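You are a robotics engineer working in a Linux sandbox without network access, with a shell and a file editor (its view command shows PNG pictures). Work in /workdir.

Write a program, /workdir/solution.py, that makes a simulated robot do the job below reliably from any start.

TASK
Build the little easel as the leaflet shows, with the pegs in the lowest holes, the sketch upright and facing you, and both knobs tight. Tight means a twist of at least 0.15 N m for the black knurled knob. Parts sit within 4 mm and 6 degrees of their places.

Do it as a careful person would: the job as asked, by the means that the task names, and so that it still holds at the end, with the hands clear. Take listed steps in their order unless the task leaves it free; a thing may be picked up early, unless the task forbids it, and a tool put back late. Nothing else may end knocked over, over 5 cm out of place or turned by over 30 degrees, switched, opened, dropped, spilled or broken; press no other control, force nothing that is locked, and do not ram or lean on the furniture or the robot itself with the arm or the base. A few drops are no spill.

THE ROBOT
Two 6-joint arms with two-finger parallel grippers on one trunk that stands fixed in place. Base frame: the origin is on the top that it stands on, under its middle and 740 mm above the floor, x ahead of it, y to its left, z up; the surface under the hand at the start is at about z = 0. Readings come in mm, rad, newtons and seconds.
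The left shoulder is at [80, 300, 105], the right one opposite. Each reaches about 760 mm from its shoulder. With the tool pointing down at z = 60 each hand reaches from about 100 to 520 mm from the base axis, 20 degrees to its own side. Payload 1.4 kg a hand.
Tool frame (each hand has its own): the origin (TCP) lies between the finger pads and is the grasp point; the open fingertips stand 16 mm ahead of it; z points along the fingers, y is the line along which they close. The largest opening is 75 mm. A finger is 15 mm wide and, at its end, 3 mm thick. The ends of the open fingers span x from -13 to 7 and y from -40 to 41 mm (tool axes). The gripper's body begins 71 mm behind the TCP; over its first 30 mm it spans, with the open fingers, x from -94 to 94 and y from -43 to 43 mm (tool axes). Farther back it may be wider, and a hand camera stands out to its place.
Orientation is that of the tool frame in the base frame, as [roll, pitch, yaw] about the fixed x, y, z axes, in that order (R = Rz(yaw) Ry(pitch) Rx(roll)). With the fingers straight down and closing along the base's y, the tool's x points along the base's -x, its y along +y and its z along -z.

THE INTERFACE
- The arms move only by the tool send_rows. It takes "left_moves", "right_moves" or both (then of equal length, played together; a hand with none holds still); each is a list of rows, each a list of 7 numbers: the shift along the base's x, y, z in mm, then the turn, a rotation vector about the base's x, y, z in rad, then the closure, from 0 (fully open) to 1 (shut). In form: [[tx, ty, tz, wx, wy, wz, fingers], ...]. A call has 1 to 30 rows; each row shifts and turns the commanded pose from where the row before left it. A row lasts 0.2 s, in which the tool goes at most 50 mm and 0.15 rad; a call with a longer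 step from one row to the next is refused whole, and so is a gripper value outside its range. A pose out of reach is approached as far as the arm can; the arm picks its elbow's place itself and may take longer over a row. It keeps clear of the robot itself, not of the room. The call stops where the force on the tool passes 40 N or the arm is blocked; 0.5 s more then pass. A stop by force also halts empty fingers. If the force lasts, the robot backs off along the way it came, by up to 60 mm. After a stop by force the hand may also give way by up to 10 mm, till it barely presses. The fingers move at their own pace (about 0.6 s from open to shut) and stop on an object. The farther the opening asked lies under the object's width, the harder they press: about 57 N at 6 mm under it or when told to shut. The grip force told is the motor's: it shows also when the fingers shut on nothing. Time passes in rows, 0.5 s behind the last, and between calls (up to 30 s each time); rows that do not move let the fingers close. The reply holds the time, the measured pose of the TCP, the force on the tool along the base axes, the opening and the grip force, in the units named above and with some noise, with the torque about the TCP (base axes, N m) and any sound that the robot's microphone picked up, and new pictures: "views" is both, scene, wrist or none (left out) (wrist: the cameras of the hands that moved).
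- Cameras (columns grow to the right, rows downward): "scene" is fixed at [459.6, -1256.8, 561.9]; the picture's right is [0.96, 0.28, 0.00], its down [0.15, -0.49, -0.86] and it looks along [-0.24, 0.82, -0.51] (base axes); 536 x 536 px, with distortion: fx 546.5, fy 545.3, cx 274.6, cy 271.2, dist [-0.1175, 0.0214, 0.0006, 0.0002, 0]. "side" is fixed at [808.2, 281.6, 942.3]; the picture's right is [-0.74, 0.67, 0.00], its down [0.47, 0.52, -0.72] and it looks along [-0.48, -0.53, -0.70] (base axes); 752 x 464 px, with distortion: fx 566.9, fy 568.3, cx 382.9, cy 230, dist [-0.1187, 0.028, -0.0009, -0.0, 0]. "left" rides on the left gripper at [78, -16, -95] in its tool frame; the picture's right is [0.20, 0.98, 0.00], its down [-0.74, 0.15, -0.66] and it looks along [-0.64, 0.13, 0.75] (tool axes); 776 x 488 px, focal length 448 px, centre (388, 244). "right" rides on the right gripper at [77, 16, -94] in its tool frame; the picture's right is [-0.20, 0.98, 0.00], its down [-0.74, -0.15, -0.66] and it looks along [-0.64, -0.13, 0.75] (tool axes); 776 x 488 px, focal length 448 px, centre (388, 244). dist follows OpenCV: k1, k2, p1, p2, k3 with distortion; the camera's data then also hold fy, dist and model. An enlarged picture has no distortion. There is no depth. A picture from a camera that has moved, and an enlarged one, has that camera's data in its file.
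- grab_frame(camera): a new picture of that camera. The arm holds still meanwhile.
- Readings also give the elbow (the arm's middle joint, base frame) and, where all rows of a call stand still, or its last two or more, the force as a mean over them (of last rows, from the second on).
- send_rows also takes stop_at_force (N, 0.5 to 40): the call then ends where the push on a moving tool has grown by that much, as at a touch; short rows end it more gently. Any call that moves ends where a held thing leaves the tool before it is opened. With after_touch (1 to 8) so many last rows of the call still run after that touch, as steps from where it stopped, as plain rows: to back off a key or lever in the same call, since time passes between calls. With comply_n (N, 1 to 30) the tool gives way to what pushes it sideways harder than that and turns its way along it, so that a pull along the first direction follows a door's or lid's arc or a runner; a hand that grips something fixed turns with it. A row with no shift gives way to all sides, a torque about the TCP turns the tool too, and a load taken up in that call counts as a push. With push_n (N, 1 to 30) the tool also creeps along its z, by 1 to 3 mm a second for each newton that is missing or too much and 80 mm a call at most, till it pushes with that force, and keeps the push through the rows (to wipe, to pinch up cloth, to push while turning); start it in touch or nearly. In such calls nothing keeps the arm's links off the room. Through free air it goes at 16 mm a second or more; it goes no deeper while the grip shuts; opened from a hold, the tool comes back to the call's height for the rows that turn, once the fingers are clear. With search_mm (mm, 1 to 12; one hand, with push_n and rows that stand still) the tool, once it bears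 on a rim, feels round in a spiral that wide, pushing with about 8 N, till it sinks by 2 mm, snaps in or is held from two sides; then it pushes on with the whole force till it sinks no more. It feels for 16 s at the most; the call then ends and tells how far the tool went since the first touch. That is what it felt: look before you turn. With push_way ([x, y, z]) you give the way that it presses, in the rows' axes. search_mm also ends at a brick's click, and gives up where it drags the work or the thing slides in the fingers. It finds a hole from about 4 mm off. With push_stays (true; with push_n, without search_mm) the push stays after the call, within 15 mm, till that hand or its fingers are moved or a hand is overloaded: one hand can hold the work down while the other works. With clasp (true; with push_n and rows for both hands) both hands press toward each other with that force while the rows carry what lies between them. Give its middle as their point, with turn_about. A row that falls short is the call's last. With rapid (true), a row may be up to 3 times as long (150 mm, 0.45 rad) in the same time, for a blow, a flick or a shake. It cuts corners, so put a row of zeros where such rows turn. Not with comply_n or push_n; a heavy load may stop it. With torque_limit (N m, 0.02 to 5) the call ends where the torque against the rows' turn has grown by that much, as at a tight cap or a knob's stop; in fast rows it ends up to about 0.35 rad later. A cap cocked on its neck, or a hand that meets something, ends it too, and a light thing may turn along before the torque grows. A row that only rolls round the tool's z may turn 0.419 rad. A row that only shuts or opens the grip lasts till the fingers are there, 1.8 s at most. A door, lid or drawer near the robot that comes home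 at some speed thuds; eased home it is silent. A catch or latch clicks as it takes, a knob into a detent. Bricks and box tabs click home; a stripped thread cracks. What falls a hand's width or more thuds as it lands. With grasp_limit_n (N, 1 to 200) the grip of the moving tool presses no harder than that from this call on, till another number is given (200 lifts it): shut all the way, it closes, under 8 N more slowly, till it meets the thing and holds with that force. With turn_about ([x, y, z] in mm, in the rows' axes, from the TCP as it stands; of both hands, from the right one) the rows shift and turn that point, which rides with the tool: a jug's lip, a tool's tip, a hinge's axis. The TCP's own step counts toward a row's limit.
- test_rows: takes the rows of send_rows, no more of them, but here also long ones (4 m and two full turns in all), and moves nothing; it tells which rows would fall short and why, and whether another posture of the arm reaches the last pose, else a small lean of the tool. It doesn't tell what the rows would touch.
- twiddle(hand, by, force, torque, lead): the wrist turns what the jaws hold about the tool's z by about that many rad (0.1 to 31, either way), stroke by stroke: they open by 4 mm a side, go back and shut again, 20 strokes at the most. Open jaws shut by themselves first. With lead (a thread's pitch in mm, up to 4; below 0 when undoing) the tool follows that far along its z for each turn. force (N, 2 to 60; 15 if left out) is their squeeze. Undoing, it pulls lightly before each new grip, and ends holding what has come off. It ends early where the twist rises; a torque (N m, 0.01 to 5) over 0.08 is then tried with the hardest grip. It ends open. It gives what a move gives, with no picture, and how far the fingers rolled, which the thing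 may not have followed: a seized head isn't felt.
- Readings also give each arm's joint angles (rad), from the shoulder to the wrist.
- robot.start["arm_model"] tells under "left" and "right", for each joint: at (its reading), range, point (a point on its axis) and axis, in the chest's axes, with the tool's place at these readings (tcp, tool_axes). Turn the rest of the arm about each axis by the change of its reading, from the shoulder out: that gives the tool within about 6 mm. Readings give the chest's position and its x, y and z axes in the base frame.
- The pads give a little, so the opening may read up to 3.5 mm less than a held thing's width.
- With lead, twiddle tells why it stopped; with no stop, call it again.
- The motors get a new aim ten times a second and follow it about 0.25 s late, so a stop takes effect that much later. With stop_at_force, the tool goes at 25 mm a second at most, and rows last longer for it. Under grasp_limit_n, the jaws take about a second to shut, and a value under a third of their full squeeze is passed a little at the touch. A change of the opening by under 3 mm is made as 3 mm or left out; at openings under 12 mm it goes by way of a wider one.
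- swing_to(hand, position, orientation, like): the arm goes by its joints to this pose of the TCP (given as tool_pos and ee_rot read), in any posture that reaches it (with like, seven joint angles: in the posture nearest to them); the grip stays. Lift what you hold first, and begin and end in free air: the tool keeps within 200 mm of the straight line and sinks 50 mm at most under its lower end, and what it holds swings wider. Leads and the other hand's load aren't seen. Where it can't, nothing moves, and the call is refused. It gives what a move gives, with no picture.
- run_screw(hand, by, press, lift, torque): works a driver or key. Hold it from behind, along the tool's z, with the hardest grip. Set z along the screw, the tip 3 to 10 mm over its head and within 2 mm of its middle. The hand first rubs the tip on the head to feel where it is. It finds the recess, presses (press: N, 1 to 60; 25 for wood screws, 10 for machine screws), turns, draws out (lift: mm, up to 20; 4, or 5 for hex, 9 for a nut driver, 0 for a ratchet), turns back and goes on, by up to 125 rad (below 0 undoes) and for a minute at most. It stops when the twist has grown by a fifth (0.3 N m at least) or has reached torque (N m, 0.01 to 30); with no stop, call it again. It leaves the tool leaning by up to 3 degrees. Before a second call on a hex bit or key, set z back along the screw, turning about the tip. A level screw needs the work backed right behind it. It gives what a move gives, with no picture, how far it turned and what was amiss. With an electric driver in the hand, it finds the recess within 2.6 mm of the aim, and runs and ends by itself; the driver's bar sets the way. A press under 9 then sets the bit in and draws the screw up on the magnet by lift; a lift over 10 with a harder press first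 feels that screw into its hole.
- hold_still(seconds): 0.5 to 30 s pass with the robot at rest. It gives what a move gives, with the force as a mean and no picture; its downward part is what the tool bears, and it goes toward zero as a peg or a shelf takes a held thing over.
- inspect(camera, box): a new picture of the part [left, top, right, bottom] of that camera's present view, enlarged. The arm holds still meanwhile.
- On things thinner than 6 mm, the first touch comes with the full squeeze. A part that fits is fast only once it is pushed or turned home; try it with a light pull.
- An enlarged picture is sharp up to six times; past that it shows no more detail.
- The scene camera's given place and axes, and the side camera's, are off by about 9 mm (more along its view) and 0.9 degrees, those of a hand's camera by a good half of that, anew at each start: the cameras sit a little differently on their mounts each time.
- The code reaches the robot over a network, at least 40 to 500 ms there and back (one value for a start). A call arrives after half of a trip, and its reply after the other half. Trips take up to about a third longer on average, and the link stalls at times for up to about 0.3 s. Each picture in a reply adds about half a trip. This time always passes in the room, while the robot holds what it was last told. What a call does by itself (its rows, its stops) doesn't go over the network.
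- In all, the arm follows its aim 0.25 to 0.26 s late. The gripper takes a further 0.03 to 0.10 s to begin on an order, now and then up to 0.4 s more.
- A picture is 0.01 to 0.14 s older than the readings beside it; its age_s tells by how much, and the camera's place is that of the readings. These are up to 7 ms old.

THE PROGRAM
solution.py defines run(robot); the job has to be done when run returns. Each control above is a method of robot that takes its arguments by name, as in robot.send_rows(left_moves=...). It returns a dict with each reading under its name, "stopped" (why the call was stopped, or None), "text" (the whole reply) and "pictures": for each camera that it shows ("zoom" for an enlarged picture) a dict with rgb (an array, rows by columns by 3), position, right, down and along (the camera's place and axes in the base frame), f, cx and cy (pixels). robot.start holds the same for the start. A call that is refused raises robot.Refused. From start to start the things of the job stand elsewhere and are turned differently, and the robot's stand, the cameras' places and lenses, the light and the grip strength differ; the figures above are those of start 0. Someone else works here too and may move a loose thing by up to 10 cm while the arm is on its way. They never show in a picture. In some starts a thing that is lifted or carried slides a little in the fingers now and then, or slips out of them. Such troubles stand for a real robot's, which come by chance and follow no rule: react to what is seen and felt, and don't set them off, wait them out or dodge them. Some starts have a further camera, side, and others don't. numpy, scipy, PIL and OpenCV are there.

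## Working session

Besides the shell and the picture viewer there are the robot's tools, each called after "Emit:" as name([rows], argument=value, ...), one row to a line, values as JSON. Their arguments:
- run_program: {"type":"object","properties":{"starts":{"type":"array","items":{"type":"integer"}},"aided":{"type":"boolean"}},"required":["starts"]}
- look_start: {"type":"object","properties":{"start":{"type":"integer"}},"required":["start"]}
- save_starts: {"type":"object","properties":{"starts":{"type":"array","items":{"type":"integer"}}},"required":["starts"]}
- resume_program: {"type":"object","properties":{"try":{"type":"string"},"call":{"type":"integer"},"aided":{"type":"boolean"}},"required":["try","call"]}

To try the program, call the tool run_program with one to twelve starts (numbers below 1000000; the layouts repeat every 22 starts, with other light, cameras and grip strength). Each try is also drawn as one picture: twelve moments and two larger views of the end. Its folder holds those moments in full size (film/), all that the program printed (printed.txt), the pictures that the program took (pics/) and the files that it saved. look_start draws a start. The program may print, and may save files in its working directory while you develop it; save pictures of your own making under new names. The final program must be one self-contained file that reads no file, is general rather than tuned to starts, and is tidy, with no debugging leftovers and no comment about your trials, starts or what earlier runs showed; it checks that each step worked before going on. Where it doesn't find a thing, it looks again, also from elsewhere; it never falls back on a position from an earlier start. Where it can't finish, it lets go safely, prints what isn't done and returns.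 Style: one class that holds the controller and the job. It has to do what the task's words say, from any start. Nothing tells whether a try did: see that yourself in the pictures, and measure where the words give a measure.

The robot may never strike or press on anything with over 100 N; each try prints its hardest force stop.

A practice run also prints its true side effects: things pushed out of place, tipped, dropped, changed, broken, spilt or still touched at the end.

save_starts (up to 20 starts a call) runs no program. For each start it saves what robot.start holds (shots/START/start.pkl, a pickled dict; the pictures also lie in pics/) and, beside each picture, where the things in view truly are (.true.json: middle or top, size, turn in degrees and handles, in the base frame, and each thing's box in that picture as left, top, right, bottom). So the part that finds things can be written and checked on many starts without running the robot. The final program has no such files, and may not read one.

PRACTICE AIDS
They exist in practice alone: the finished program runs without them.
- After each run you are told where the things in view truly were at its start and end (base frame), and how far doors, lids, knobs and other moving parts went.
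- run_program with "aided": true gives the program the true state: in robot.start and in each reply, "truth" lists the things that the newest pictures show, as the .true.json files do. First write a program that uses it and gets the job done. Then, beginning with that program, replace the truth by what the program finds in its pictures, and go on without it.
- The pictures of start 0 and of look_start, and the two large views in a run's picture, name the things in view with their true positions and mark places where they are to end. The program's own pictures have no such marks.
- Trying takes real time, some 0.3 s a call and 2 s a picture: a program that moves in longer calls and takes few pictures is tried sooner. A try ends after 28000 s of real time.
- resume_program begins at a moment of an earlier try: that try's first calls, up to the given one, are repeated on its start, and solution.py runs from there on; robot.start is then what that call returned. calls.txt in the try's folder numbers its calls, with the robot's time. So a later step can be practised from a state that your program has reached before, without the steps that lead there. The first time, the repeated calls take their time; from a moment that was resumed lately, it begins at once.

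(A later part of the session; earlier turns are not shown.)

```bash
cd /workdir; cat core.py
```

```text
from scipy.sparse.csgraph import dijkstra
from things import *


class Setback(Exception):
    """A step did not go as it should."""


class Core:
    def __init__(self, robot):
        self.robot = robot
        self.random = np.random.default_rng(1)
        self.closure = 0.0
        self.note(robot.start)
        self.aim = self.reading
        names = PARTS + ["scene", "side", "right", "zero", "flex", "play"]
        self.slot = {name: slice(6 * i, 6 * i + 6) for i, name in enumerate(names)}
        self.cover = np.zeros((6 * len(names),) * 2)
        self.parent, self.local = {"hand": None}, {}
        pictures = robot.start["pictures"]
        self.mount = inv(self.reading) @ camera_pose(pictures["right"])
        self.believe("zero", None, np.zeros(6), np.radians([1.5] * 3 + [2.2] * 3))
        self.believe("flex", None, FLEX.copy(), np.radians([0.01, 0.06, 0.08, 0.25, 0.25, 0.3]))
        self.believe("play", None, np.zeros(6), PLAY)
        self.believe("right", "hand", self.mount, spread(5, 0.6))
        self.lens = {name: {key: value for key, value in picture.items() if key != "rgb"} | {"size": picture["rgb"].shape}
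                     for name, picture in pictures.items()}
        self.fixed = [name for name in ("scene", "side") if name in pictures]
        for name in self.fixed:
            self.believe(name, None, camera_pose(pictures[name]), spread([8, 8, 14], 0.9))
        self.walls = list(ROBOT)

    # ------------------------------------------------------------ what is where
    # One Kalman filter holds the arm's errors, the cameras' places and every part's pose on its parent.

    def note(self, reply):
        self.reading = frame(reply["right_tool_pos"], Rotation.from_euler("xyz", reply["right_ee_rot"]).as_matrix())
        self.width = max(reply["right_gripper_width"], 0.0)
        return reply

    def believe(self, name, parent, value, doubt):
        """Starts an estimate afresh."""
        slot = self.slot[name]
        self.parent[name], self.local[name] = parent, value
        self.cover[slot, :] = self.cover[:, slot] = 0
        self.cover[slot, slot] = np.diag(doubt ** 2)

    def loosen(self, name, doubt, axes=np.eye(4)):
        """Adds doubt to a pose, along and about the axes of a frame that is given in the thing's own."""
        A = adjoint(axes) * doubt
        self.cover[self.slot[name], self.slot[name]] += A @ A.T

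    def bend(self, q):
        """By how much the joints truly stand beyond their readings."""
        return self.local["zero"] + self.local["play"] + self.local["flex"] * burden(q)

    def angles(self):
        q = joints(self.reading)
        return q + self.bend(q)

    def track(self, name):
        """A thing's pose in the room, and how it changes with the filter's state."""
        T, J = np.eye(4), np.zeros((6, len(self.cover)))
        if name is None:
            return T, J
        if name == "hand":
            q = self.angles()
            F = chain(q)
            near = inv(F[6]) @ F[:6]
            axes = near[np.arange(6), :3, AXES]
            J[:, self.slot["zero"]] = J[:, self.slot["play"]] = np.c_[cross(near[:, :3, 3], axes), axes].T
            J[:, self.slot["flex"]] = J[:, self.slot["zero"]] * burden(q)
            return F[6], J
        T, J = self.track(self.parent[name])
        J = adjoint(inv(self.local[name])) @ J
        J[:, self.slot[name]] += np.eye(6)
        return T @ self.local[name], J

    def pose(self, name):
        return self.track(name)[0]

    def relation(self, base, name):
        (A, JA), (B, JB) = self.track(base), self.track(name)
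        T = inv(A) @ B
        return T, JB - adjoint(inv(T)) @ JA

    def attach(self, name, parent, alike=np.eye(4)):
        """From now on the thing rides with this parent; alike turns its axes in a way that its shape does not show."""
        A = np.eye(len(self.cover))
        T, J = self.relation(parent, name)
        self.parent[name], self.local[name], A[self.slot[name]] = parent, T @ alike, adjoint(inv(alike)) @ J
        self.cover = A @ self.cover @ A.T

    def absorb(self, base, name, pose, info, pull=np.zeros(6)):
        """Takes in a measured pose of one thing seen from another."""
        applied = np.zeros(len(self.cover))
        for _ in range(3):
            T, H = self.relation(base, name)
            gain = self.cover @ H.T @ np.linalg.inv(np.eye(6) + info @ H @ self.cover @ H.T)
            step = gain @ (info @ (untwist(inv(T) @ pose) + H @ applied) + pull) - applied
            applied += step
            for key, value in self.local.items():
                change = step[self.slot[key]]
                self.local[key] = value + change if value.ndim == 1 else value @ twist(change)
        self.cover = self.cover - gain @ info @ H @ self.cover
        self.cover = (self.cover + self.cover.T) / 2

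    def shake(self, before):
        """After a move, the joints' small play no longer is what it was."""
        turned = np.degrees(np.abs(joints(before) - joints(self.reading)))
        keep = np.exp(-np.minimum(turned, 0.5) / 3 - turned / 20)
        slot = self.slot["play"]
        self.local["play"] = keep * self.local["play"]
        self.cover[slot, :] *= keep[:, None]
        self.cover[:, slot] *= keep
        self.cover[slot, slot] += np.diag((1 - keep ** 2) * PLAY ** 2)

    def known(self):
        return [name for name in PARTS if name in self.local]

    def rides(self, name, carrier):
        return name is not None and (name == carrier or self.rides(self.parent[name], carrier))

    def load(self, carrier="hand"):
        return [name for name in self.known() if self.rides(name, carrier)]

    def outline(self, name):
        return apply(self.pose(name), WIRES[kind(name)])

    # ------------------------------------------------------------ seeing

    def screens(self, camera, name):
        """The solids that may hide a thing from a camera, in the camera's frame."""
        F, eye = chain(self.angles()), inv(self.pose(camera))
        bodies = [(SHAPES[kind(n)]["solids"], self.pose(n)) for n in self.known() if n != name]
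        bodies += [([planes], F[link] @ shift(y=side * self.width / 2)) for link, side, planes, _ in ARM[2 * (camera == "right"):]]
        return [planes for solids, T in bodies for planes in moved(solids, eye @ T)]

    def picture(self, camera, points=None):
        """A view from that camera, enlarged round these points of the room where that shows more."""
        lens = self.lens[camera]
        size = np.array(lens["size"][1::-1], float)
        zoom = 1.0
        if points is not None:
            seen = apply(inv(self.pose(camera)), points)
            ray = (seen[:, :2] / np.maximum(seen[:, 2:], 1)).clip(-1, 1)
            ray *= 1 + (lens["dist"][0] if lens.get("dist") is not None else 0) * (ray ** 2).sum(1, keepdims=True)
            uv = (ray * lens["f"] + [lens["cx"], lens["cy"]]).clip(0, size)
            zoom = min(6.0, (size / (np.ptp(uv, axis=0) + 0.05 * lens["f"])).min(), seen[:, 2].mean() / lens["f"] / 0.2)
        if zoom < 1.3:
            picture = self.robot.grab_frame(camera=camera)["pictures"][camera]
        else:
            half = size / zoom / 2
            middle = np.clip((uv.min(0) + uv.max(0)) / 2, half, size - half)
            window = [int(round(value)) for value in np.r_[middle - half, middle + half]]
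            picture = self.robot.inspect(camera=camera, box=window)["pictures"]["zoom"]
        view = make_view(picture) | {"camera": camera}
        if camera == "right":
            self.reading = view["pose"] @ inv(self.mount)
        return view

    def match(self, view, name, model=None):
        """Fits a thing to a view from where it is believed to be."""
        T, H = self.relation(view["camera"], name)
        cover = 1.5 * H @ self.cover @ H.T + np.diag(spread(0.2, 0.06) ** 2)
        return fit(view, model or SHAPES[kind(name)], T, cover, [] if model else self.screens(view["camera"], name))

    def accept(self, view, name, found):
        soften = np.linalg.inv(np.eye(6) + found["info"] @ np.diag(spread(0.15, 0.1) ** 2))
        self.absorb(view["camera"], name, found["pose"], soften @ found["info"], soften @ found["pull"])

    def study(self, view, names):
        """Refines the named things from a view. Gives for each True (seen), False (missed) or None (hidden)."""
        verdict = {}
        for name in names:
            found = self.match(view, name)
            self.trace(view, name, found)
            verdict[name] = None if found["pieces"] < 10 else bool(found["share"] > 0.55 and found["odds"] < 5)
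            if verdict[name]:
                self.accept(view, name, found)
        return verdict

    def look(self, names, camera="right", points=None):
        return self.study(self.picture(camera, points), names)

    def see_fingers(self, view):
        found = self.match(view, "hand", finger_outline(self.width))
        if found["share"] > 0.7:
            self.accept(view, "hand", found)

    # ------------------------------------------------------------ keeping clear

    def obstacles(self, skip=(), placed=None):
        """What the arm must keep clear of: (solids, lowest corner, highest corner) in the room's frame."""
        poses = {name: self.pose(name) for name in self.known() if not self.rides(name, "hand")} | (placed or {})
        bodies = [(moved(SHAPES[kind(name)]["solids"], T), apply(T, WIRES[kind(name)]))
                  for name, T in poses.items() if name not in skip]
        bodies += [([hull(points)], points) for points in self.walls]
        return [(solids, points.min(0), points.max(0)) for solids, points in bodies]

    def slack(self, q):
        """How far in degrees the joints, and their readings, are from the nearest limit."""
        zero = self.local["zero"]
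        return np.degrees(np.minimum(q - LIMITS[0] - zero.clip(0), LIMITS[1] - q + zero.clip(None, 0)).min(-1))

    def clearance(self, q, obstacles, width, carried=np.zeros((0, 3)), far=40.0):
        """For each set of joint angles, how near the arm and what it carries come to anything, in mm."""
        F = chain(np.atleast_2d(q))
        clouds = [(link, points + Y * side * width / 2) for link, side, _, points in ARM] + [(6, carried)]
        cloud = np.concatenate([points @ F[:, link, :3, :3].transpose(0, 2, 1) + F[:, link, None, :3, 3]
                                for link, points in clouds], axis=1)
        room = np.minimum(cloud[..., 2], far)
        x, y, z = np.ascontiguousarray(cloud.reshape(-1, 3).T)
        for solids, low, high in obstacles:
            near = np.flatnonzero(np.abs(y - (low[1] + high[1]) / 2) < (high[1] - low[1]) / 2 + far)
            for values, i in ((z, 2), (x, 0)):
                near = near[np.abs(values[near] - (low[i] + high[i]) / 2) < (high[i] - low[i]) / 2 + far]
            for planes in solids if len(near) else ():
                distance = (planes[:, :3] @ cloud.reshape(-1, 3)[near].T - planes[:, 3:]).max(0)
                room.flat[near] = np.minimum(room.flat[near], distance)
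        return room.min(1)

    def strain(self, poses, obstacles=None, width=0.0, cost=0.0):
        """A cost for each row of tool poses, which grows near joint limits and obstacles; inf where one is impossible."""
        q = joints(poses)
        free = self.slack(q).min(-1)
        cost = cost + np.where(free > 2.5, 0.12 * np.clip(14 - free, 0, None), np.inf)
        if obstacles is not None:
            room = np.full(len(cost), 12.0)
            for angles, opening in zip(q.transpose(1, 0, 2), np.broadcast_to(width, q.shape[1])):
                index = np.flatnonzero(np.isfinite(cost) & (room > 1.5))
                for part in np.array_split(index, len(index) // 60 + 1) if len(index) else ():
                    room[part] = np.minimum(room[part], self.clearance(angles[part], obstacles, opening, far=12.0))
            cost = cost + np.where(room > 1.5, 5 / room.clip(1), np.inf)
        return cost

    def carried(self):
        return np.concatenate([np.zeros((0, 3))] + [apply(self.relation("hand", name)[0], WIRES[kind(name)])
                                                    for name in self.load()])

    def route(self, goal, margin):
        """Joint angles that lead to the goal's and keep clear of everything."""
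        obstacles, carried = self.obstacles(), self.carried()
        width = max(self.width, 75 * (1 - self.closure))
        ends = np.array([self.angles(), goal])
        room = self.clearance(ends, obstacles, width, carried)
        lever = np.array([420, 400, 330, 230, 180, 110])

        def spare(q):
            away = np.linalg.norm((q[:, None] - ends) * lever, axis=2)
            needed = np.minimum(margin, (np.minimum(room - 1.5, 0.75 * room) + 0.12 * away).min(1))
            return self.clearance(q, obstacles, width, carried) - needed

        def free(a, b):
            q = np.linspace(a, b, int(np.linalg.norm((b - a) * lever) / 16) + 2)
            return all(spare(part).min() >= 0 for part in (q[2::4], q[1::2], q[::4]) if len(part))

        if free(*ends):
            return ends
        T = chain(ends)[:, 6]
        raised = [joints(shift(z=up) @ T[end] @ shift(z=-back))
                  for end in (0, 1) for up, back in ((25, 0), (0, 25), (50, 0), (0, 55), (35, 35), (90, 0), (0, 100))]
        for wander in (0.2, 0.4, 0.6):
            nodes = ends[0] + np.outer(self.random.uniform(-0.2, 1.2, 200).clip(0, 1), ends[1] - ends[0])
            nodes += wander * (self.random.normal(size=nodes.shape) * [0.5, 0.7, 0.7, 1, 0.7, 1] - [0, 0.7, 0.3, 0.7, 0, 0])
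            nodes = np.r_[raised, nodes]
            nodes = nodes[self.slack(nodes) > 3]
            nodes = np.r_[ends, nodes[spare(nodes) > 2]]
            cost = np.linalg.norm((nodes[:, None] - nodes) * lever, axis=2) + 40
            cost[0, 1] = cost[1, 0] = np.inf
            passed = set()
            for _ in range(120):
                length, before = dijkstra(cost, directed=False, indices=1, return_predecessors=True)
                if not np.isfinite(length[0]):
                    break
                path = [0]
                while path[-1] != 1:
                    path.append(before[path[-1]])
                for a, b in zip(path, path[1:]):
                    if (a, b) not in passed and not free(nodes[a], nodes[b]):
                        cost[a, b] = cost[b, a] = np.inf
                        break
                    passed.add((a, b))
                else:
                    return nodes[path]
        raise Setback("the arm finds no free way")

    def viewpoint(self, points, distance=220.0, toward=Z, scatter=0.45, skip=()):
        """A pose of the tool from which its camera sees these points well, from about that direction."""
        count, middle = 2500, (points.min(0) + points.max(0)) / 2
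        back = unit(toward) + scatter * self.random.normal(size=(count, 3))
        back /= np.linalg.norm(back, axis=1)[:, None]
        right = cross(self.random.normal(size=(count, 3)), back)
        right /= np.linalg.norm(right, axis=1)[:, None]
        C = np.tile(np.eye(4), (count, 1, 1))
        stretch = self.random.uniform(0.85, 1.5, count)
        C[:, :3] = np.stack([right, cross(right, back), -back, middle + back * distance * stretch[:, None]], axis=2)
        C = C @ turn(X, -9)
        q = joints(C @ inv(self.local["right"]))
        cost = (np.abs(q - self.angles()) @ [1.5, 1, 1, 0.7, 0.7, 0.5] * 0.12 + 2.5 * (1 - back @ unit(toward))
                + 0.8 * np.abs(np.log(stretch)) + np.where(self.slack(q) > 6, 0, np.inf))
        best = np.argsort(cost)[:60]
        best = best[np.isfinite(cost[best])]
        if len(best):
            best = best[self.clearance(q[best], self.obstacles(), self.width, self.carried()) > 35][:20]
        if not len(best):
            raise Setback("the hand finds no place to look from")
        screens = [planes for solids, _, _ in self.obstacles(skip) for planes in solids]
        hidden = [behind(points[::len(points) // 60 + 1], C[i, :3, 3], screens, 1.0).mean() for i in best]
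        return chain(q[best[np.argmin(cost[best] + 2 * np.array(hidden))]])[6]

    # ------------------------------------------------------------ moving
    # self.aim is what the tool's pose would read if nothing held the arm back.

    def as_read(self, T):
        """What the tool's pose reads when it truly is this one."""
        q = joints(T)
        return chain(q - self.bend(q))[6]

    def send(self, poses, pace, rest=2, **options):
        """Moves the aim through these poses, by no more than the pace in mm a row."""
        rows, before = [], self.reading
        for pose in poses:
            step = np.r_[pose[:3, 3] - self.aim[:3, 3], rotvec(pose @ inv(self.aim))]
            count = int(max(np.linalg.norm(step[:3]) / pace, np.linalg.norm(step[3:]) / min(0.14, pace / 150))) + 1
            rows += [[*map(float, step / count), self.closure]] * count
            self.aim = pose
        rows += [[0.0] * 6 + [self.closure]] * rest
        for first in range(0, len(rows), 30):
            reply = self.note(self.robot.send_rows(right_moves=rows[first:first + 30], **options))
            if reply["stopped"]:
                self.aim = self.reading
                break
        self.shake(before)
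        return reply

    def travel(self, T, margin=22.0):
        """Goes to a pose by a free way."""
        nodes = self.route(joints(T), margin)
        pace, poses = 30 if self.load() else 42, []
        for a, b in zip(nodes, nodes[1:]):
            F = chain(np.linspace(a, b, 12))[:, 6]
            mm, degrees = np.sum([gap(A, B) for A, B in zip(F, F[1:])], axis=0)
            ease = np.linspace(0, 1, int(max(mm, degrees * 6) / pace * 1.15) + 3)[1:]
            poses += [self.as_read(chain(a + (b - a) * (s - np.sin(2 * np.pi * s) / 25))[6]) for s in ease]
        self.aim = self.reading
        stopped = self.send(poses, 48)["stopped"]
        if stopped:
            raise Setback(f"the arm was stopped on its way: {stopped}")

    def follow(self, poses, pace=15.0, **options):
        """Aims through these poses, whatever the tool may touch."""
        return self.send([self.as_read(T) for T in poses], pace, **options)

    def go(self, T, pace=15.0):
        """Goes straight to a pose from where the tool hangs free."""
        self.aim = self.reading
        self.follow([T], pace)

    def settle(self, T, within, tries=2, point=(0, 0, 0)):
        """Corrects till a point of the tool is where it would be in this pose."""
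        for _ in range(tries):
            now = self.pose("hand")
            if np.linalg.norm(apply(now, point) - apply(T, point)) < within and gap(now, T)[1] < within:
                break
            self.go(between(now, T, 0.75))
        self.aim = self.reading

    def relax(self):
        """Takes the aim back to where the tool is held, so that it does not spring away when it lets go."""
        if gap(self.aim, self.reading)[0] > 1.5:
            self.send([self.reading], 8, rest=0)

    def spread_to(self, width):
        """Sets the opening in mm that the fingers take during the next move."""
        self.closure = float(np.clip(1 - width / 75, 0, 1))

    def grip(self, width, force=200):
        """Opens or shuts to a width in mm, with no more than a force in N."""
        self.spread_to(width)
        self.send([], 1, rest=1, grasp_limit_n=force)
        return self.width
```

```bash
cd /workdir; cat job.py
```

```text
from core import *

RESTING = spread([2.0, 2.0, 0.3], [0.1, 0.1, 2.0])
SLIPPING = spread([1.0, 0.1, 1.0], [0.2, 2.0, 0.2])


class Job(Core):
    # ------------------------------------------------------------ planning

    def mounted(self, name):
        return self.parent.get(name) == "plinth"

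    def seat(self, name):
        """Where a part belongs, going by the parts that carry it."""
        number = name.split()[-1]
        if kind(name) in ("peg", "knob", "sketch"):
            carrier = "ledge" if name == "sketch" else f"upright {number}"
            return self.pose(carrier) @ inv(SEATS[carrier]) @ SEATS[name]
        if name in ("ledge", "clamp", "rail"):
            a, b = (apply(self.local[f"upright {i}"], 215 * Z) for i in (1, 2))
            return self.pose("plinth") @ flat(*(a + b)[:2] / 2, np.degrees(np.arctan2(a[0] - b[0], b[1] - a[1]))) @ SEATS[name]
        return self.pose("plinth") @ SEATS[name]

    def options(self, name):
        """A part's grasps in all its alike turns, with their costs."""
        cost, G = map(np.array, zip(*GRASPS[kind(name)]))
        return np.repeat(cost[:, None], len(alike(name)), axis=1), alike(name) @ G[:, None]

    def pick_strain(self, name, T, G, cost, obstacles):
        """The cost of each grasp for taking a part from this pose, or for putting it there."""
        tool, width = (T @ G).reshape(-1, 4, 4), WIDTHS[kind(name)] + 14
        cost = cost.ravel() + np.where((tool[:, 2, 2] < -0.3) & (np.abs(tool[:, 2, 1]) < 0.3), 0, np.inf)
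        poses = np.stack([tool, tool @ shift(z=-45), shift(z=40) @ tool], axis=1)
        return self.strain(poses, obstacles, width, cost).reshape(G.shape[:-2])

    def seat_strain(self, name, G, cost, plinth):
        """The cost of each grasp for bringing a part to its seat, with the plinth at this pose."""
        placed = {"plinth": plinth} | {other: plinth @ SEATS[other] for other in ORDER[:ORDER.index(name)]}
        seat, lead, width = plinth @ SEATS[name], LEADS[kind(name)], WIDTHS[kind(name)]
        tool = G.reshape(-1, 4, 4)
        poses = np.stack([seat @ tool, seat @ shift(z=lead.entry + lead.clear + 14) @ tool, seat @ tool @ shift(z=-30)], axis=1)
        return self.strain(poses, self.obstacles([name], placed), width + 8, cost.ravel()).reshape(cost.shape)

    def floor_room(self, name, poses):
        """For each pose of a part, how near it comes to other things on the table, or to the table's edge."""
        others = [self.outline(other) for other in self.known() if not self.rides(other, name)]
        points = np.concatenate(others + [skin(corners(-50, 50, -100, 100, 0, 5) + STAND, 15)])
        local = np.einsum("nji,nmj->nmi", poses[:, :3, :3], points[points[:, 2] < 32] - poses[:, None, :3, 3])
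        low, high = WIRES[kind(name)].min(0), WIRES[kind(name)].max(0)
        room = (np.abs(local - (low + high) / 2) - (high - low) / 2).max(2).min(1)
        forward = (inv(self.pose("holder")) @ poses)[:, 0] @ np.c_[corners(*np.c_[low, high].ravel()), np.ones(8)].T
        return np.minimum(room, (380 if name == "plinth" else 330) - forward.max(1))

    def plan(self, name):
        """How to take a part: the grasp, and its alike turn for the seat or else a spot where to take it anew."""
        T, (cost, G) = self.pose(name), self.options(name)
        obstacles = self.obstacles([name])
        picks = self.pick_strain(name, T, G, cost, obstacles)
        seats = self.seat_strain(name, G, 0 * cost, self.pose("plinth"))
        way = np.abs(joints(T @ G)[:, :, None] - joints(self.pose("plinth") @ SEATS[name] @ G)[:, None]).sum(-1)
        total = picks[:, :, None] + seats[:, None] + 0.15 * way
        if np.isfinite(total.min()):
            i, a, b = np.unravel_index(total.argmin(), total.shape)
            return G[i, a], G[i, a] @ inv(G[i, b]), None
        first, second = ([i for i in np.argsort(c, axis=None)[:24] if np.isfinite(c.flat[i])] for c in (picks, seats + cost))
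        if not first or not second:
            raise Setback(f"no grasp on the {name} suits")
        first, second = ((G.reshape(-1, 4, 4)[index], c.flat[index]) for index, c in ((first, picks), (second, seats + cost)))
        if kind(name) == "brace":
            first = first[0], first[1] + 3 * (first[0][:, :3, 1] @ second[0][0, :3, 1] < 0)
        lying = shift(-T[0, 3], -T[1, 3], -self.outline(name)[:, 2].min()) @ T
        spots = np.array([flat(*STAND[:2], pan) @ flat(reach, 0, yaw) @ lying
                          for reach in range(220, 441, 30) for pan in range(-70, 61, 8) for yaw in range(0, 360, 15)])
        spots = spots[(inv(self.pose("holder")) @ spots)[:, 0, 3] > 0]
        room = self.floor_room(name, spots)
        spots, rough = spots[room > 25], 40 / room[room > 25]
        rough += (np.linalg.norm(spots[:, :2, 3] - T[:2, 3], axis=1) + np.linalg.norm(spots[:, :2, 3] - self.pose("plinth")[:2, 3], axis=1)) / 400
        base = rough + sum(self.pick_strain(name, spots[:, None] @ g, np.eye(4)[None, None].repeat(len(spots), 0).repeat(len(g), 1),
                                            np.tile(c, (len(spots), 1)), None).min(1) for g, c in (first, second))
        best = np.inf, None, None
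        for i in np.argsort(base)[:25]:
            if base[i] < best[0] - 1:
                down, up = (self.pick_strain(name, spots[i], g, c, obstacles) for g, c in (first, second))
                best = min(best, (rough[i] + down.min() + up.min(), first[0][down.argmin()], spots[i]), key=lambda item: item[0])
        if best[1] is None:
            raise Setback(f"there is no spot to take the {name} anew")
        return best[1], np.eye(4), best[2]

    # ------------------------------------------------------------ taking and leaving

    def company(self, name, T=None):
        """A part, after the big things near it that help to place it in a picture."""
        at = (self.pose(name) if T is None else T)[:3, 3]
        near = [other for other in ("plinth", "holder", "upright 1", "upright 2", "ledge")
                if other != name and np.linalg.norm(self.outline(other) - at, axis=1).min() < 130]
        return near + [name]

    def reach(self, name, G, spare=14):
        """Brings the open fingers round a part."""
        width, goal = WIDTHS[kind(name)], self.pose(name) @ G
        if gap(self.pose("hand"), goal)[0] < 45 and self.pose("hand")[:3, 1] @ goal[:3, 1] > 0.98:
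            self.aim = self.reading
            self.follow([between(self.pose("hand"), goal, share) for share in np.linspace(0.1, 1, 10)])
            self.look(self.company(name))
        else:
            self.withdraw()
            self.spread_to(width + spare)
            self.travel(shift(z=15) @ goal @ shift(z=-45))
            if not self.look(self.company(name))[name]:
                raise Setback(f"the {name} is not where it was")
            self.go(self.pose(name) @ G @ shift(z=-22))
            self.look(self.company(name))
            if spare < 10:
                self.settle(self.pose(name) @ G @ shift(z=-12), 0.9, 4)
            self.go(self.pose(name) @ G, 8)
        self.settle(self.pose(name) @ G, 1.3)

    def shut(self, name):
        if not -4.5 < self.grip(0, 25 if name == "trough" else 200) - WIDTHS[kind(name)] < 2:
            raise Setback(f"the fingers missed the {name}")

    def take(self, name, G, turned):
        """Takes a part, which then lies between the pads, and lifts it."""
        self.reach(name, G)
        self.shut(name)
        self.attach(name, "hand")
        self.loosen(name, spread([0.5, 2, 0.5], [1.5, 1, 1.5]), G)
        A = adjoint(inv(G))
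        self.absorb("hand", name, inv(G), A.T @ np.diag(spread([30, 0.3, 30], [0.5, 30, 0.5]) ** -2) @ A)
        self.attach(name, "hand", turned)
        self.go(shift(z=40) @ self.pose("hand"), 10)

    def holding(self, name, T):
        """The tool's pose that has the held part at this pose."""
        return T @ inv(self.local[name])

    def check_hold(self, name, names, cameras=("right",), points=None):
        """Looks at the held part, which may have slipped, and at other things."""
        if self.width < WIDTHS[kind(name)] - 4.5:
            raise Setback(f"the {name} has slipped out")
        self.loosen(name, SLIPPING, inv(self.local[name]))
        for camera in cameras:
            self.look(names, camera, None if camera == "right" else points)

    def let_go(self, name):
        self.relax()
        self.grip(WIDTHS[kind(name)] + 10)

    def withdraw(self):
        """Draws the open fingers back if they are near anything."""
        if self.clearance(self.angles(), self.obstacles(), self.width)[0] < 9:
            self.go(self.pose("hand") @ shift(z=-35))

    def put_down(self, name, spot):
        self.travel(self.holding(name, shift(z=25) @ spot))
        self.check_hold(name, self.company(name))
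        self.go(self.holding(name, shift(z=3) @ spot))
        self.settle(self.holding(name, shift(z=3) @ spot), 1.5, 1)
        self.follow([self.holding(name, shift(z=-2) @ spot)], 3)
        T = self.pose(name)
        self.let_go(name)
        self.believe(name, None, shift(*(T - spot)[:2, 3]) @ spot, RESTING)
        self.look(self.company(name))

    def fetch(self, name):
        """Gets a part into the hand so that it can be brought to its seat."""
        for _ in range(3):
            G, turned, spot = self.plan(name)
            self.take(name, G, turned)
            if spot is None:
                return
            self.put_down(name, spot)
        raise Setback(f"the {name} cannot be taken as its seat needs")

    # ------------------------------------------------------------ fitting

    def off_seat(self, name):
        d = untwist(inv(self.seat(name)) @ self.pose(name))
        return np.r_[d[:3], np.degrees(d[3:])]

    def look_at_seat(self, name, cameras):
        top = self.seat(name) @ shift(z=LEADS[kind(name)].entry)
        points = np.r_[apply(top, corners(-30, 30, -30, 30, -30, 30)), self.outline(name)]
        self.check_hold(name, self.company(name, top), cameras, points)

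    def hover(self, name, pose):
        """Brings the held part to a pose, seen from its seat, by what the cameras show."""
        tip = self.local[name][:3, 3]
        self.go(self.holding(name, self.seat(name) @ pose), 10)
        for _ in range(3):
            self.look_at_seat(name, ["right"])
            miss = (inv(self.seat(name)) @ self.pose(name) - pose)[:3, 3]
            self.log("hover", name, miss)
            self.settle(self.holding(name, self.seat(name) @ pose), 0.9, 3, tip)
            if np.linalg.norm(miss) < 2.5:
                break

    def insert(self, name):
        """Leads the held part into its seat."""
        lead = LEADS[kind(name)]
        ways = np.array([lead_in(name, (x, y)) for x in lead.sides for y in WAYS])
        tools = self.seat(name) @ ways[:, [0, -3]] @ inv(self.local[name])
        cost = self.strain(tools, self.obstacles(), self.width)
        ways = ways[np.argsort(cost)[:max(np.isfinite(cost).sum(), 1)]]
        self.log("ways", cost)
        self.travel(self.holding(name, self.seat(name) @ shift(z=lead.clear + 14) @ ways[0][0]))
        self.look_at_seat(name, ["right"] + self.fixed)
        if lead.clear:
            self.settle(self.holding(name, self.seat(name) @ shift(z=lead.clear + 8) @ ways[0][0]), 2, 2, self.local[name][:3, 3])
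        for attempt in range(5):
            way = ways[attempt % len(ways)]
            self.hover(name, way[0])
            self.follow([self.holding(name, self.seat(name) @ pose) for pose in way[1:]], 2.5)
            self.look_at_seat(name, ["right"])
            self.log("led in", name, self.off_seat(name))
            if self.off_seat(name)[2] < (lead.entry + max(way[-1][2, 3], 0)) / 2 - lead.rise / 4:
                if way[-1][2, 3] > 2:
                    self.follow([self.holding(name, self.seat(name))], 8)
                return
            self.follow([self.holding(name, self.seat(name) @ shift(z=lead.entry + 5))], 6)
        raise Setback(f"the {name} does not go in")

    def release(self, name):
        """Lets go of a part in its seat and sees whether it sits there."""
        self.let_go(name)
        self.believe(name, "plinth", inv(self.pose("plinth")) @ self.seat(name), spread([1, 1, 3], 1.5))
        self.go(self.pose("hand") @ shift(z=-40))
        self.look(self.company(name))
        self.look(self.company(name), "scene", self.outline(name))

    # ------------------------------------------------------------ turning the easel

    def work_pose(self, names, front):
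        """Where the plinth is to stand for these parts: at about this angle to the arm, or else facing the robot."""
        now = self.pose("plinth")
        goals = []
        for reach in range(280, 391, 15):
            for pan in range(-32, 60, 4):
                x, y = (flat(*STAND[:2], pan) @ shift(reach))[:2, 3]
                facing = np.degrees(np.arctan2(-y, -x)) % 360 - 360
                goals += [(abs(reach - 340) / 50 + abs(more) / 8 + np.hypot(x - now[0, 3], y - now[1, 3]) / 100,
                           x, y, more + (pan + front if names else facing)) for more in (-6, 0, 6)]
        goals = np.array(goals)
        poses = np.array([flat(*goal[1:]) for goal in goals])
        cost = goals[:, 0] + 50 / self.floor_room("plinth", poses).clip(0.1)
        best = np.inf, None
        for i in np.argsort(cost)[:40]:
            if cost[i] < best[0] - 2.2 * len(names):
                grasps = [(name, *self.options(name)) for name in names]
                strain = sum(self.seat_strain(name, G, c, poses[i]).min() for name, c, G in grasps)
                best = min(best, (cost[i] + strain, goals[i, 1:]), key=lambda item: item[0])
        if best[1] is None:
            raise Setback("there is no room to turn the easel")
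        return best[1]

    def way_to(self, goal):
        """Poses that take the plinth to a place and heading, clear of other things."""
        now = self.pose("plinth")
        start = np.array([*now[:2, 3], goal[2] + wrap(heading(now) - goal[2] - 60) + 60])
        share, ways = np.linspace(0, 1, 21)[:, None], []
        for attempt in range(40):
            aside = self.random.normal(size=3) * [35, 35, 20] * (attempt > 0)
            way = np.array([flat(*pose) for pose in start + share * (goal - start) + 2 * share * (1 - share) * aside])
            least = (self.floor_room("plinth", way) + 30 * (1 - share[:, 0]) ** 8).min()
            ways.append((0.3 * max(18 - least, 0) + np.abs(aside).sum() / 150, way))
        return min(ways, key=lambda item: item[0])[1]

    def slide(self, goal):
        """Slides the easel, in as many holds as it takes, to a place and heading."""
        for _ in range(5):
            mm, degrees = gap(self.pose("plinth"), flat(*goal))
            if mm < 18 and degrees < 5:
                return
            way = self.way_to(goal)
            names = (["ledge"] if self.mounted("ledge") else [name for name in ORDER[1:3] if self.mounted(name)]) or ["plinth"]
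            best = np.inf, None
            for name in names:
                cost, G = map(np.array, zip(*HANDLES[kind(name)]))
                on_plinth, spare = self.relation("plinth", name)[0] @ G, 4.5 if name == "plinth" else 14
                for index in range(0, len(way), 4):
                    placed = {other: way[index] @ self.relation("plinth", other)[0] for other in self.load("plinth")}
                    tool = way[index] @ on_plinth
                    here = self.strain(np.stack([tool, tool @ shift(z=-40)], axis=1), self.obstacles([name], placed), WIDTHS[kind(name)] + spare)
                    worst = here if index == 0 else np.maximum(worst, here)
                    total = cost + worst + len(way) - index
                    if index:
                        best = min(best, (total.min(), (name, G[total.argmin()], spare, index)), key=lambda item: item[0])
            if best[1] is None:
                raise Setback("the easel cannot be held to turn it")
            name, G, spare, index = best[1]
            self.log("slide", name, index, goal, G[:3, 3])
            self.reach(name, G, spare)
            self.shut(name)
            self.attach("plinth", "hand")
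            self.follow([self.holding("plinth", T) for T in way[1:index + 1]], 10)
            lag = inv(self.pose("plinth")) @ way[index]
            self.follow([self.holding("plinth", way[index] @ between(np.eye(4), lag, 0.8))], 8)
            T = self.pose("plinth")
            self.relax()
            self.grip(WIDTHS[kind(name)] + spare)
            self.believe("plinth", None, flat(*T[:2, 3], heading(T)), spread([5, 5, 0.3], [0.1, 0.1, 3]))
            self.go(self.pose("hand") @ shift(z=-45))
            self.look(["plinth"] + self.company("plinth")[:-1])
        raise Setback("the easel does not come round")

    def step(self, name):
        stage = {"upright 1": (ORDER[1:5], -66), "peg 1": (ORDER[5:], -108)}.get(name)
        if stage:
            self.slide(self.work_pose(*stage))
        self.fetch(name)
        self.insert(name)
        self.release(name)
```

```bash
cd /workdir; cat devk.py fake.py fk2.py solution.py ov.py lay.py; tail -30 /tmp/fk/log.txt
```

```text
import sys,os,pickle,signal,time,copy
from core import *
from show import draw
np.set_printoptions(precision=2,suppress=True,linewidth=200)
def watchdog(sec):
    def h(*a): print('WATCHDOG'); raise SystemExit('watchdog')
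    signal.signal(signal.SIGALRM,h); signal.alarm(sec)
class Proxy:
    """Counts and logs calls, keeps the newest truth."""
    def __init__(s,robot,n=0):
        s._r=robot; s.start=robot.start; s.Refused=robot.Refused; s.n=n; s.truth={}; s.t0=time.time(); s.time=robot.start.get('time_s',0)
        s.f=open('log.txt','w'); s.raw=open('raw.pkl','wb'); s.spent={}; s.take(robot.start)
    def take(s,r):
        if r.get('truth'): s.last_truth=r['truth']
    def log(s,*a): print(*a,file=s.f,flush=True)
    def __getattr__(s,name):
        fn=getattr(s._r,name)
        def call(**kw):
            t0=time.time(); r=fn(**kw); s.n+=1; s.take(r); s.time=r.get('time_s',s.time); s.last=r; s.spent[name]=s.spent.get(name,0)+time.time()-t0
            pickle.dump((s.n,name,kw,{k:v for k,v in r.items() if k not in('pictures','truth','text')}),s.raw); s.raw.flush()
            if name=='send_rows':
                for h in ['right']:
                    if h+'_moves' in kw:
                        m=np.array(kw[h+'_moves']); o={k:(np.round(v,2).tolist() if not isinstance(v,(str,bool)) else v) for k,v in kw.items() if 'moves' not in k}
                        s.log(f'#{s.n} t{s.time:.0f} {h[0]} {len(m)}r',m[:,:3].sum(0).round(1),np.degrees(m[:,3:6].sum(0)).round(1),'c%.2f'%m[-1,6],o or '','->',np.array(r[h+'_tool_pos']),'F',np.array(r[h+'_force']),'T',np.array(r[h+'_ft_torque']),'w',r[h+'_gripper_width'],'g',r[h+'_grasp_force'],r['stopped'] or '')
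                extra=[l for l in r['text'].split('\n') if not l.startswith(('left_','right_','time_s','chest','left joints','right joints')) and l.strip()]
                if extra: s.log('   TEXT',' | '.join(extra)[:400])
            else: s.log(f'#{s.n}',name,kw)
            return r
        return call
TRUE={'easel plinth':'plinth','easel upright':'upright','easel brace':'brace','ledge peg':'peg','dust trough':'trough','easel ledge':'ledge','cornfield sketch':'sketch','dark clamp bar':'clamp','easel top rail':'rail','black knurled knob':'knob'}
def centre(k):
    w=WIRES[k]; c=(w.min(0)+w.max(0))/2
    if k=='plinth': c[2]=14
    return c
def true_poses(things):
    out={};cnt={}
    for t in things:
        k=TRUE.get(t['name'])
        if k in(None,'brace','peg'): continue
        c=t['centre']; T=flat(c[0],c[1],t['yaw']-90)
        if k=='upright': T=T@LYING
        else: T=T@shift(-centre(k)[0])
        if k=='sketch': k='holder'
        if k in('upright','knob'): cnt[k]=cnt.get(k,0)+1; k=f'{k} {cnt[k]}'
        out[k]=T
    return out
class DevMix:
    def trace(s,view,name,found):
        T=s.relation(view['camera'],name)[0]; k=kind(name)
        d=untwist(inv(T@frame(centre(k)))@found['pose']@frame(centre(k)))
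        s.robot.log(f"   see {view['camera']} {name}: share {found['share']:.2f} n {found['pieces']} odds {found.get('odds',0):.1f} d",d[:3].round(1),np.degrees(d[3:]).round(1))
        if 'im' not in view: view['im']=view['rgb'].copy()
        draw(view,[(SHAPES[k],found['pose'],s.screens(view['camera'],name))],view['im'],(255,0,0) if found['share']>.55 else (255,255,0))
        os.makedirs('ov',exist_ok=True); cv2.imwrite(f"ov/{s.robot.n:04d}_{view['camera']}.jpg",view['im'][:,:,::-1])
    def log(s,*a): s.robot.log(*a)
    def say(s,*a): print(*a); s.robot.log('==',*a)
    def from_truth(s):
        for k,T in true_poses(s.robot.last_truth).items(): s.believe(k,None,T,spread([3,3,.3],[.1,.1,2]))
        for k,T in STOWED.items(): s.believe(k,'holder',T,spread([.5,.5,.2],1.))
    def check(s,names=None):
        """true places in the true plinth's frame, and the estimates' errors there"""
        out=[]; P=s.pose('plinth'); pl=[t for t in s.robot.last_truth if t['name']=='easel plinth']
        Q=true_poses(pl)['plinth'] if pl else P
        for n in names or s.known():
            k=kind(n); c=apply(s.pose(n),centre(k)); ts=[t for t in s.robot.last_truth if TRUE.get(t['name'])==k]
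            if ts:
                t=min(ts,key=lambda t:np.linalg.norm(c-t['centre'])); loc=apply(inv(Q),t['centre'])
                out.append(f"{n} err{(c-t['centre']).round(1)}" if n=='plinth' else f"{n} TRUE{loc.round(1)} err{(apply(inv(P),c)-loc).round(1)} yaw{wrap(t['yaw']-90-heading(Q)):.0f} tilt{t['tilt']}")
        s.say('; '.join(out))
    def save(s,tag):
        d={k:v for k,v in s.__dict__.items() if k!='robot'}
        pickle.dump((s.robot.n,d),open(f'ck_{tag}.pkl','wb')); s.say(f'CK {tag} call {s.robot.n} t {s.robot.time:.0f} real {time.time()-s.robot.t0:.0f} '+' '.join(f'{k[:4]} {v:.0f}' for k,v in s.robot.spent.items()))
    @classmethod
    def restore(cls,robot,path):
        n,d=pickle.load(open(path,'rb')); s=cls.__new__(cls); s.__dict__.update(d); s.robot=Proxy(robot,n); s.note(robot.start); return s
"""Kinematics-only stand-in for the robot, to test planning code offline."""
from devk import *
class Fake:
    class Refused(Exception): pass
    def __init__(s,k):
        import json
        s.start=pickle.load(open(f'/workdir/shots/{k}/start.pkl','rb')); th={}
        for c in('scene','side','right','left'):
            f=f'/workdir/shots/{k}/pics/000_{c}.true.json'
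            if os.path.exists(f):
                for t in json.load(open(f))['things']: th[t['name'],tuple(t['centre'])]=t
        s.start['truth']=list(th.values()); s.r={k:v for k,v in s.start.items() if k not in('pictures','truth')}; s.r['text']=''
        s.T={h:frame(s.r[h+'_tool_pos'],Rotation.from_euler('xyz',s.r[h+'_ee_rot']).as_matrix()) for h in ['right']}; s.rows=0; s.pics=0
    def send_rows(s,**kw):
        for h in ['right']:
            rows=kw.get(h+'_moves',[]); assert len(rows)<=30
            for r in rows:
                assert np.linalg.norm(r[:3])<=50 and np.linalg.norm(r[3:6])<=.15,r
                s.T[h]=frame(s.T[h][:3,3]+r[:3],rot(r[3:6])@s.T[h][:3,:3]); s.r[h+'_gripper_width']=75*(1-r[6]); s.rows+=1
            s.r[h+'_tool_pos']=s.T[h][:3,3].round(1).tolist(); s.r[h+'_ee_rot']=Rotation.from_matrix(s.T[h][:3,:3]).as_euler('xyz').tolist()
        return dict(s.r)
    def grab_frame(s,camera,name=None):
        p=dict(s.start['pictures'][camera]); s.pics+=1
        if camera=='right':
            C=s.T[camera]@MOUNT; p.update(position=C[:3,3],right=C[:3,0],down=C[:3,1],along=C[:3,2],rgb=np.full_like(p['rgb'],100))
        return {'pictures':{name or camera:p},'stopped':None,'text':''}
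    def inspect(s,camera,box): return s.grab_frame(camera,'zoom')
if __name__=='__main__':
    import solution
    os.makedirs('/tmp/fk',exist_ok=True); os.chdir('/tmp/fk')
    for k in sys.argv[1:]:
        f=Fake(int(k)); t=time.time(); solution.run(f); print('start',k,'rows',f.rows,'pics',f.pics,'cpu %.0f'%(time.time()-t))
"""Offline run with perfect seeing and gripping."""
from fake import *
import job,solution,traceback
job.Job.study=lambda s,view,names:{n:True for n in names}
def shut(s,name): s.grip(WIDTHS[kind(name)])
job.Job.shut=shut
DevMix.check=lambda s,n=None:None
DevMix.save=lambda s,t:None
os.makedirs('/tmp/fk',exist_ok=True); os.chdir('/tmp/fk')
for k in sys.argv[1:]:
    f=Fake(int(k)); t=time.time()
    try: solution.run(f); r='ok'
    except Setback as e: r=str(e)+' '+str([x.name for x in traceback.extract_tb(e.__traceback__)][2:])
    print('start',k,'rows',f.rows,'pics',f.pics,'cpu %.0f'%(time.time()-t),r,flush=True)
import sys; sys.path.insert(0,'/workdir')
from devk import *
from job import *
class B(DevMix,Job): pass
def run(robot):
    watchdog(2400)
    b=B(Proxy(robot)); b.from_truth()
    b.see_fingers(make_view(robot.start['pictures']['right'])|{'camera':'right'})
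    for c in b.fixed: b.look(PARTS,c,np.r_[b.outline('plinth'),b.outline('holder')])
    for n,az in(('plinth',0),('plinth',120),('holder',-60),('clamp',90)):
        b.travel(b.viewpoint(b.outline(n),280,apply(turn(Z,az),[.6,0,1]),skip=[n]),35)
        b.look([n]+[m for m in PARTS if m!=n])
    b.save('cal')
    for n in ORDER:
        b.log('STEP',n); b.step(n); b.log(n,b.off_seat(n)); b.check([n]); b.save(n.replace(' ',''))
    b.slide(b.work_pose([],0))
import sys,glob,cv2
from show import grid
run=sys.argv[1]; a,b=int(sys.argv[2]),int(sys.argv[3]); cols=int(sys.argv[4]) if len(sys.argv)>4 else 3
fs=[f for f in sorted(glob.glob(f'/workdir/runs/{run}/ov/*.jpg')) if a<=int(f.split('/')[-1][:4])<=b]
if len(sys.argv)>5: fs=[f for f in fs if any(k in f.split('/')[-1] for k in sys.argv[5].split(','))]
grid([cv2.imread(f)[:,:,::-1] for f in fs],cols,scale=min(1,1560/776/cols),labels=[f.split('/')[-1][:-4] for f in fs]); print(len(fs))
import json,glob,numpy as np,collections,pickle
D=collections.defaultdict(list)
for s in range(40):
    seen={}
    for f in glob.glob(f'shots/{s}/pics/*.true.json'):
        for t in json.load(open(f))['things']:
            seen[(t['name'],tuple(t['centre']))]=t
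    st=pickle.load(open(f'shots/{s}/start.pkl','rb'))
    if s<23: print(s,list(st['pictures']),len(seen),st['right_tool_pos'],st['left_tool_pos'],st['chest position'],st['arm_model']['right']['point'][0])
    for k in sorted(seen): D[k[0]].append((s,seen[k]['centre'],seen[k]['yaw'],seen[k]['size'],seen[k]['tilt']))
for n in D:
    print(n,set(tuple(d[3]) for d in D[n]),set(d[4] for d in D[n]))
    print('  '+' | '.join(f"{d[0]}:{d[1][0]:.0f},{d[1][1]:.0f},{d[1][2]:.0f}@{d[2]:.0f}" for d in D[n] if d[0]<24))
#122 t0 r 1r [0. 0. 0.] [0. 0. 0.] c0.89 {'grasp_limit_n': 200} -> [242.4 -49.8  46.5] F [-0.5 -0.6 -0.2] T [ 0.   -0.03  0.01] w 8.000000000000002 g 0.1 
#123 t0 r 7r [-0.2 -0.3 40.1] [-0.  0.  0.] c0.89  -> [242.2 -50.1  86.5] F [-0.5 -0.6 -0.2] T [ 0.   -0.03  0.01] w 8.000000000000002 g 0.1 
#124 t0 r 12r [ -22.3 -128.1  -23.7] [-0.4 -0.4  3.8] c0.89  -> [ 219.9 -178.1   62.8] F [-0.5 -0.6 -0.2] T [ 0.   -0.03  0.01] w 8.000000000000002 g 0.1 
#125 grab_frame {'camera': 'right'}
#126 t0 r 4r [  1.   -0.5 -22.4] [0.  0.  0.1] c0.89  -> [ 220.9 -178.6   40.4] F [-0.5 -0.6 -0.2] T [ 0.   -0.03  0.01] w 8.000000000000002 g 0.1 
#127 t0 r 4r [-0.9  0.6 -4.6] [-0.  -0.  -0.1] c0.89  -> [ 220.  -178.    35.8] F [-0.5 -0.6 -0.2] T [ 0.   -0.03  0.01] w 8.000000000000002 g 0.1 
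#128 t0 r 1r [0. 0. 0.] [0. 0. 0.] c0.76 {'grasp_limit_n': 200} -> [ 220.  -178.    35.8] F [-0.5 -0.6 -0.2] T [ 0.   -0.03  0.01] w 18.0 g 0.1 
#129 grab_frame {'camera': 'right'}
#130 t0 r 12r [-4.5 -0.6 -3.9] [  1.5 -19.9  -0.1] c0.76  -> [ 215.5 -178.7   31.9] F [-0.5 -0.6 -0.2] T [ 0.   -0.03  0.01] w 18.0 g 0.1 
#131 grab_frame {'camera': 'right'}
#132 t0 r 1r [0. 0. 0.] [0. 0. 0.] c0.89 {'grasp_limit_n': 200} -> [ 215.5 -178.7   31.9] F [-0.5 -0.6 -0.2] T [ 0.   -0.03  0.01] w 8.000000000000002 g 0.1 
#133 t0 r 7r [-0.1 -0.2 40. ] [-0.  0. -0.] c0.89  -> [ 215.4 -178.8   71.9] F [-0.5 -0.6 -0.2] T [ 0.   -0.03  0.01] w 8.000000000000002 g 0.1 
ways [1.9 1.9]
#134 t0 r 22r [195.8 -13.    8.3] [  7.3   8.3 -61.7] c0.89  -> [ 411.2 -191.9   80.3] F [-0.5 -0.6 -0.2] T [ 0.   -0.03  0.01] w 8.000000000000002 g 0.1 
#135 grab_frame {'camera': 'right'}
#136 inspect {'camera': 'scene', 'box': [356, 193, 445, 282]}
#137 inspect {'camera': 'side', 'box': [294, 304, 421, 383]}
#138 t0 r 4r [  0.1  -1.  -14.2] [ 0.  -0.   0.1] c0.89  -> [ 411.3 -192.9   66.1] F [-0.5 -0.6 -0.2] T [ 0.   -0.03  0.01] w 8.000000000000002 g 0.1 
#139 grab_frame {'camera': 'right'}
hover brace 2 [-0.   -0.05 -0.01]
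#140 t0 r 19r [  2.2  -0.3 -14.9] [-5.5  6.1 -0. ] c0.89  -> [ 413.5 -193.2   51.2] F [-0.5 -0.6 -0.2] T [ 0.   -0.03  0.01] w 8.000000000000002 g 0.1 
#141 grab_frame {'camera': 'right'}
led in brace 2 [-0.   -0.03 -0.12 -0.01 -0.   -0.  ]
#142 t0 r 1r [0. 0. 0.] [0. 0. 0.] c0.76 {'grasp_limit_n': 200} -> [ 413.5 -193.2   51.2] F [-0.5 -0.6 -0.2] T [ 0.   -0.03  0.01] w 18.0 g 0.1 
#143 t0 r 5r [-16.1  25.   26.8] [0.  0.1 0. ] c0.76  -> [ 397.4 -168.2   78. ] F [-0.5 -0.6 -0.2] T [ 0.   -0.03  0.01] w 18.0 g 0.1 
#144 grab_frame {'camera': 'right'}
#145 inspect {'camera': 'scene', 'box': [351, 191, 441, 280]}
brace 2 [0. 0. 0. 0. 0. 0.]
STEP peg 1
slide upright 1 20 [ 396.69 -252.68 -100.  ] [ 0.   -9.27 81.63]
```

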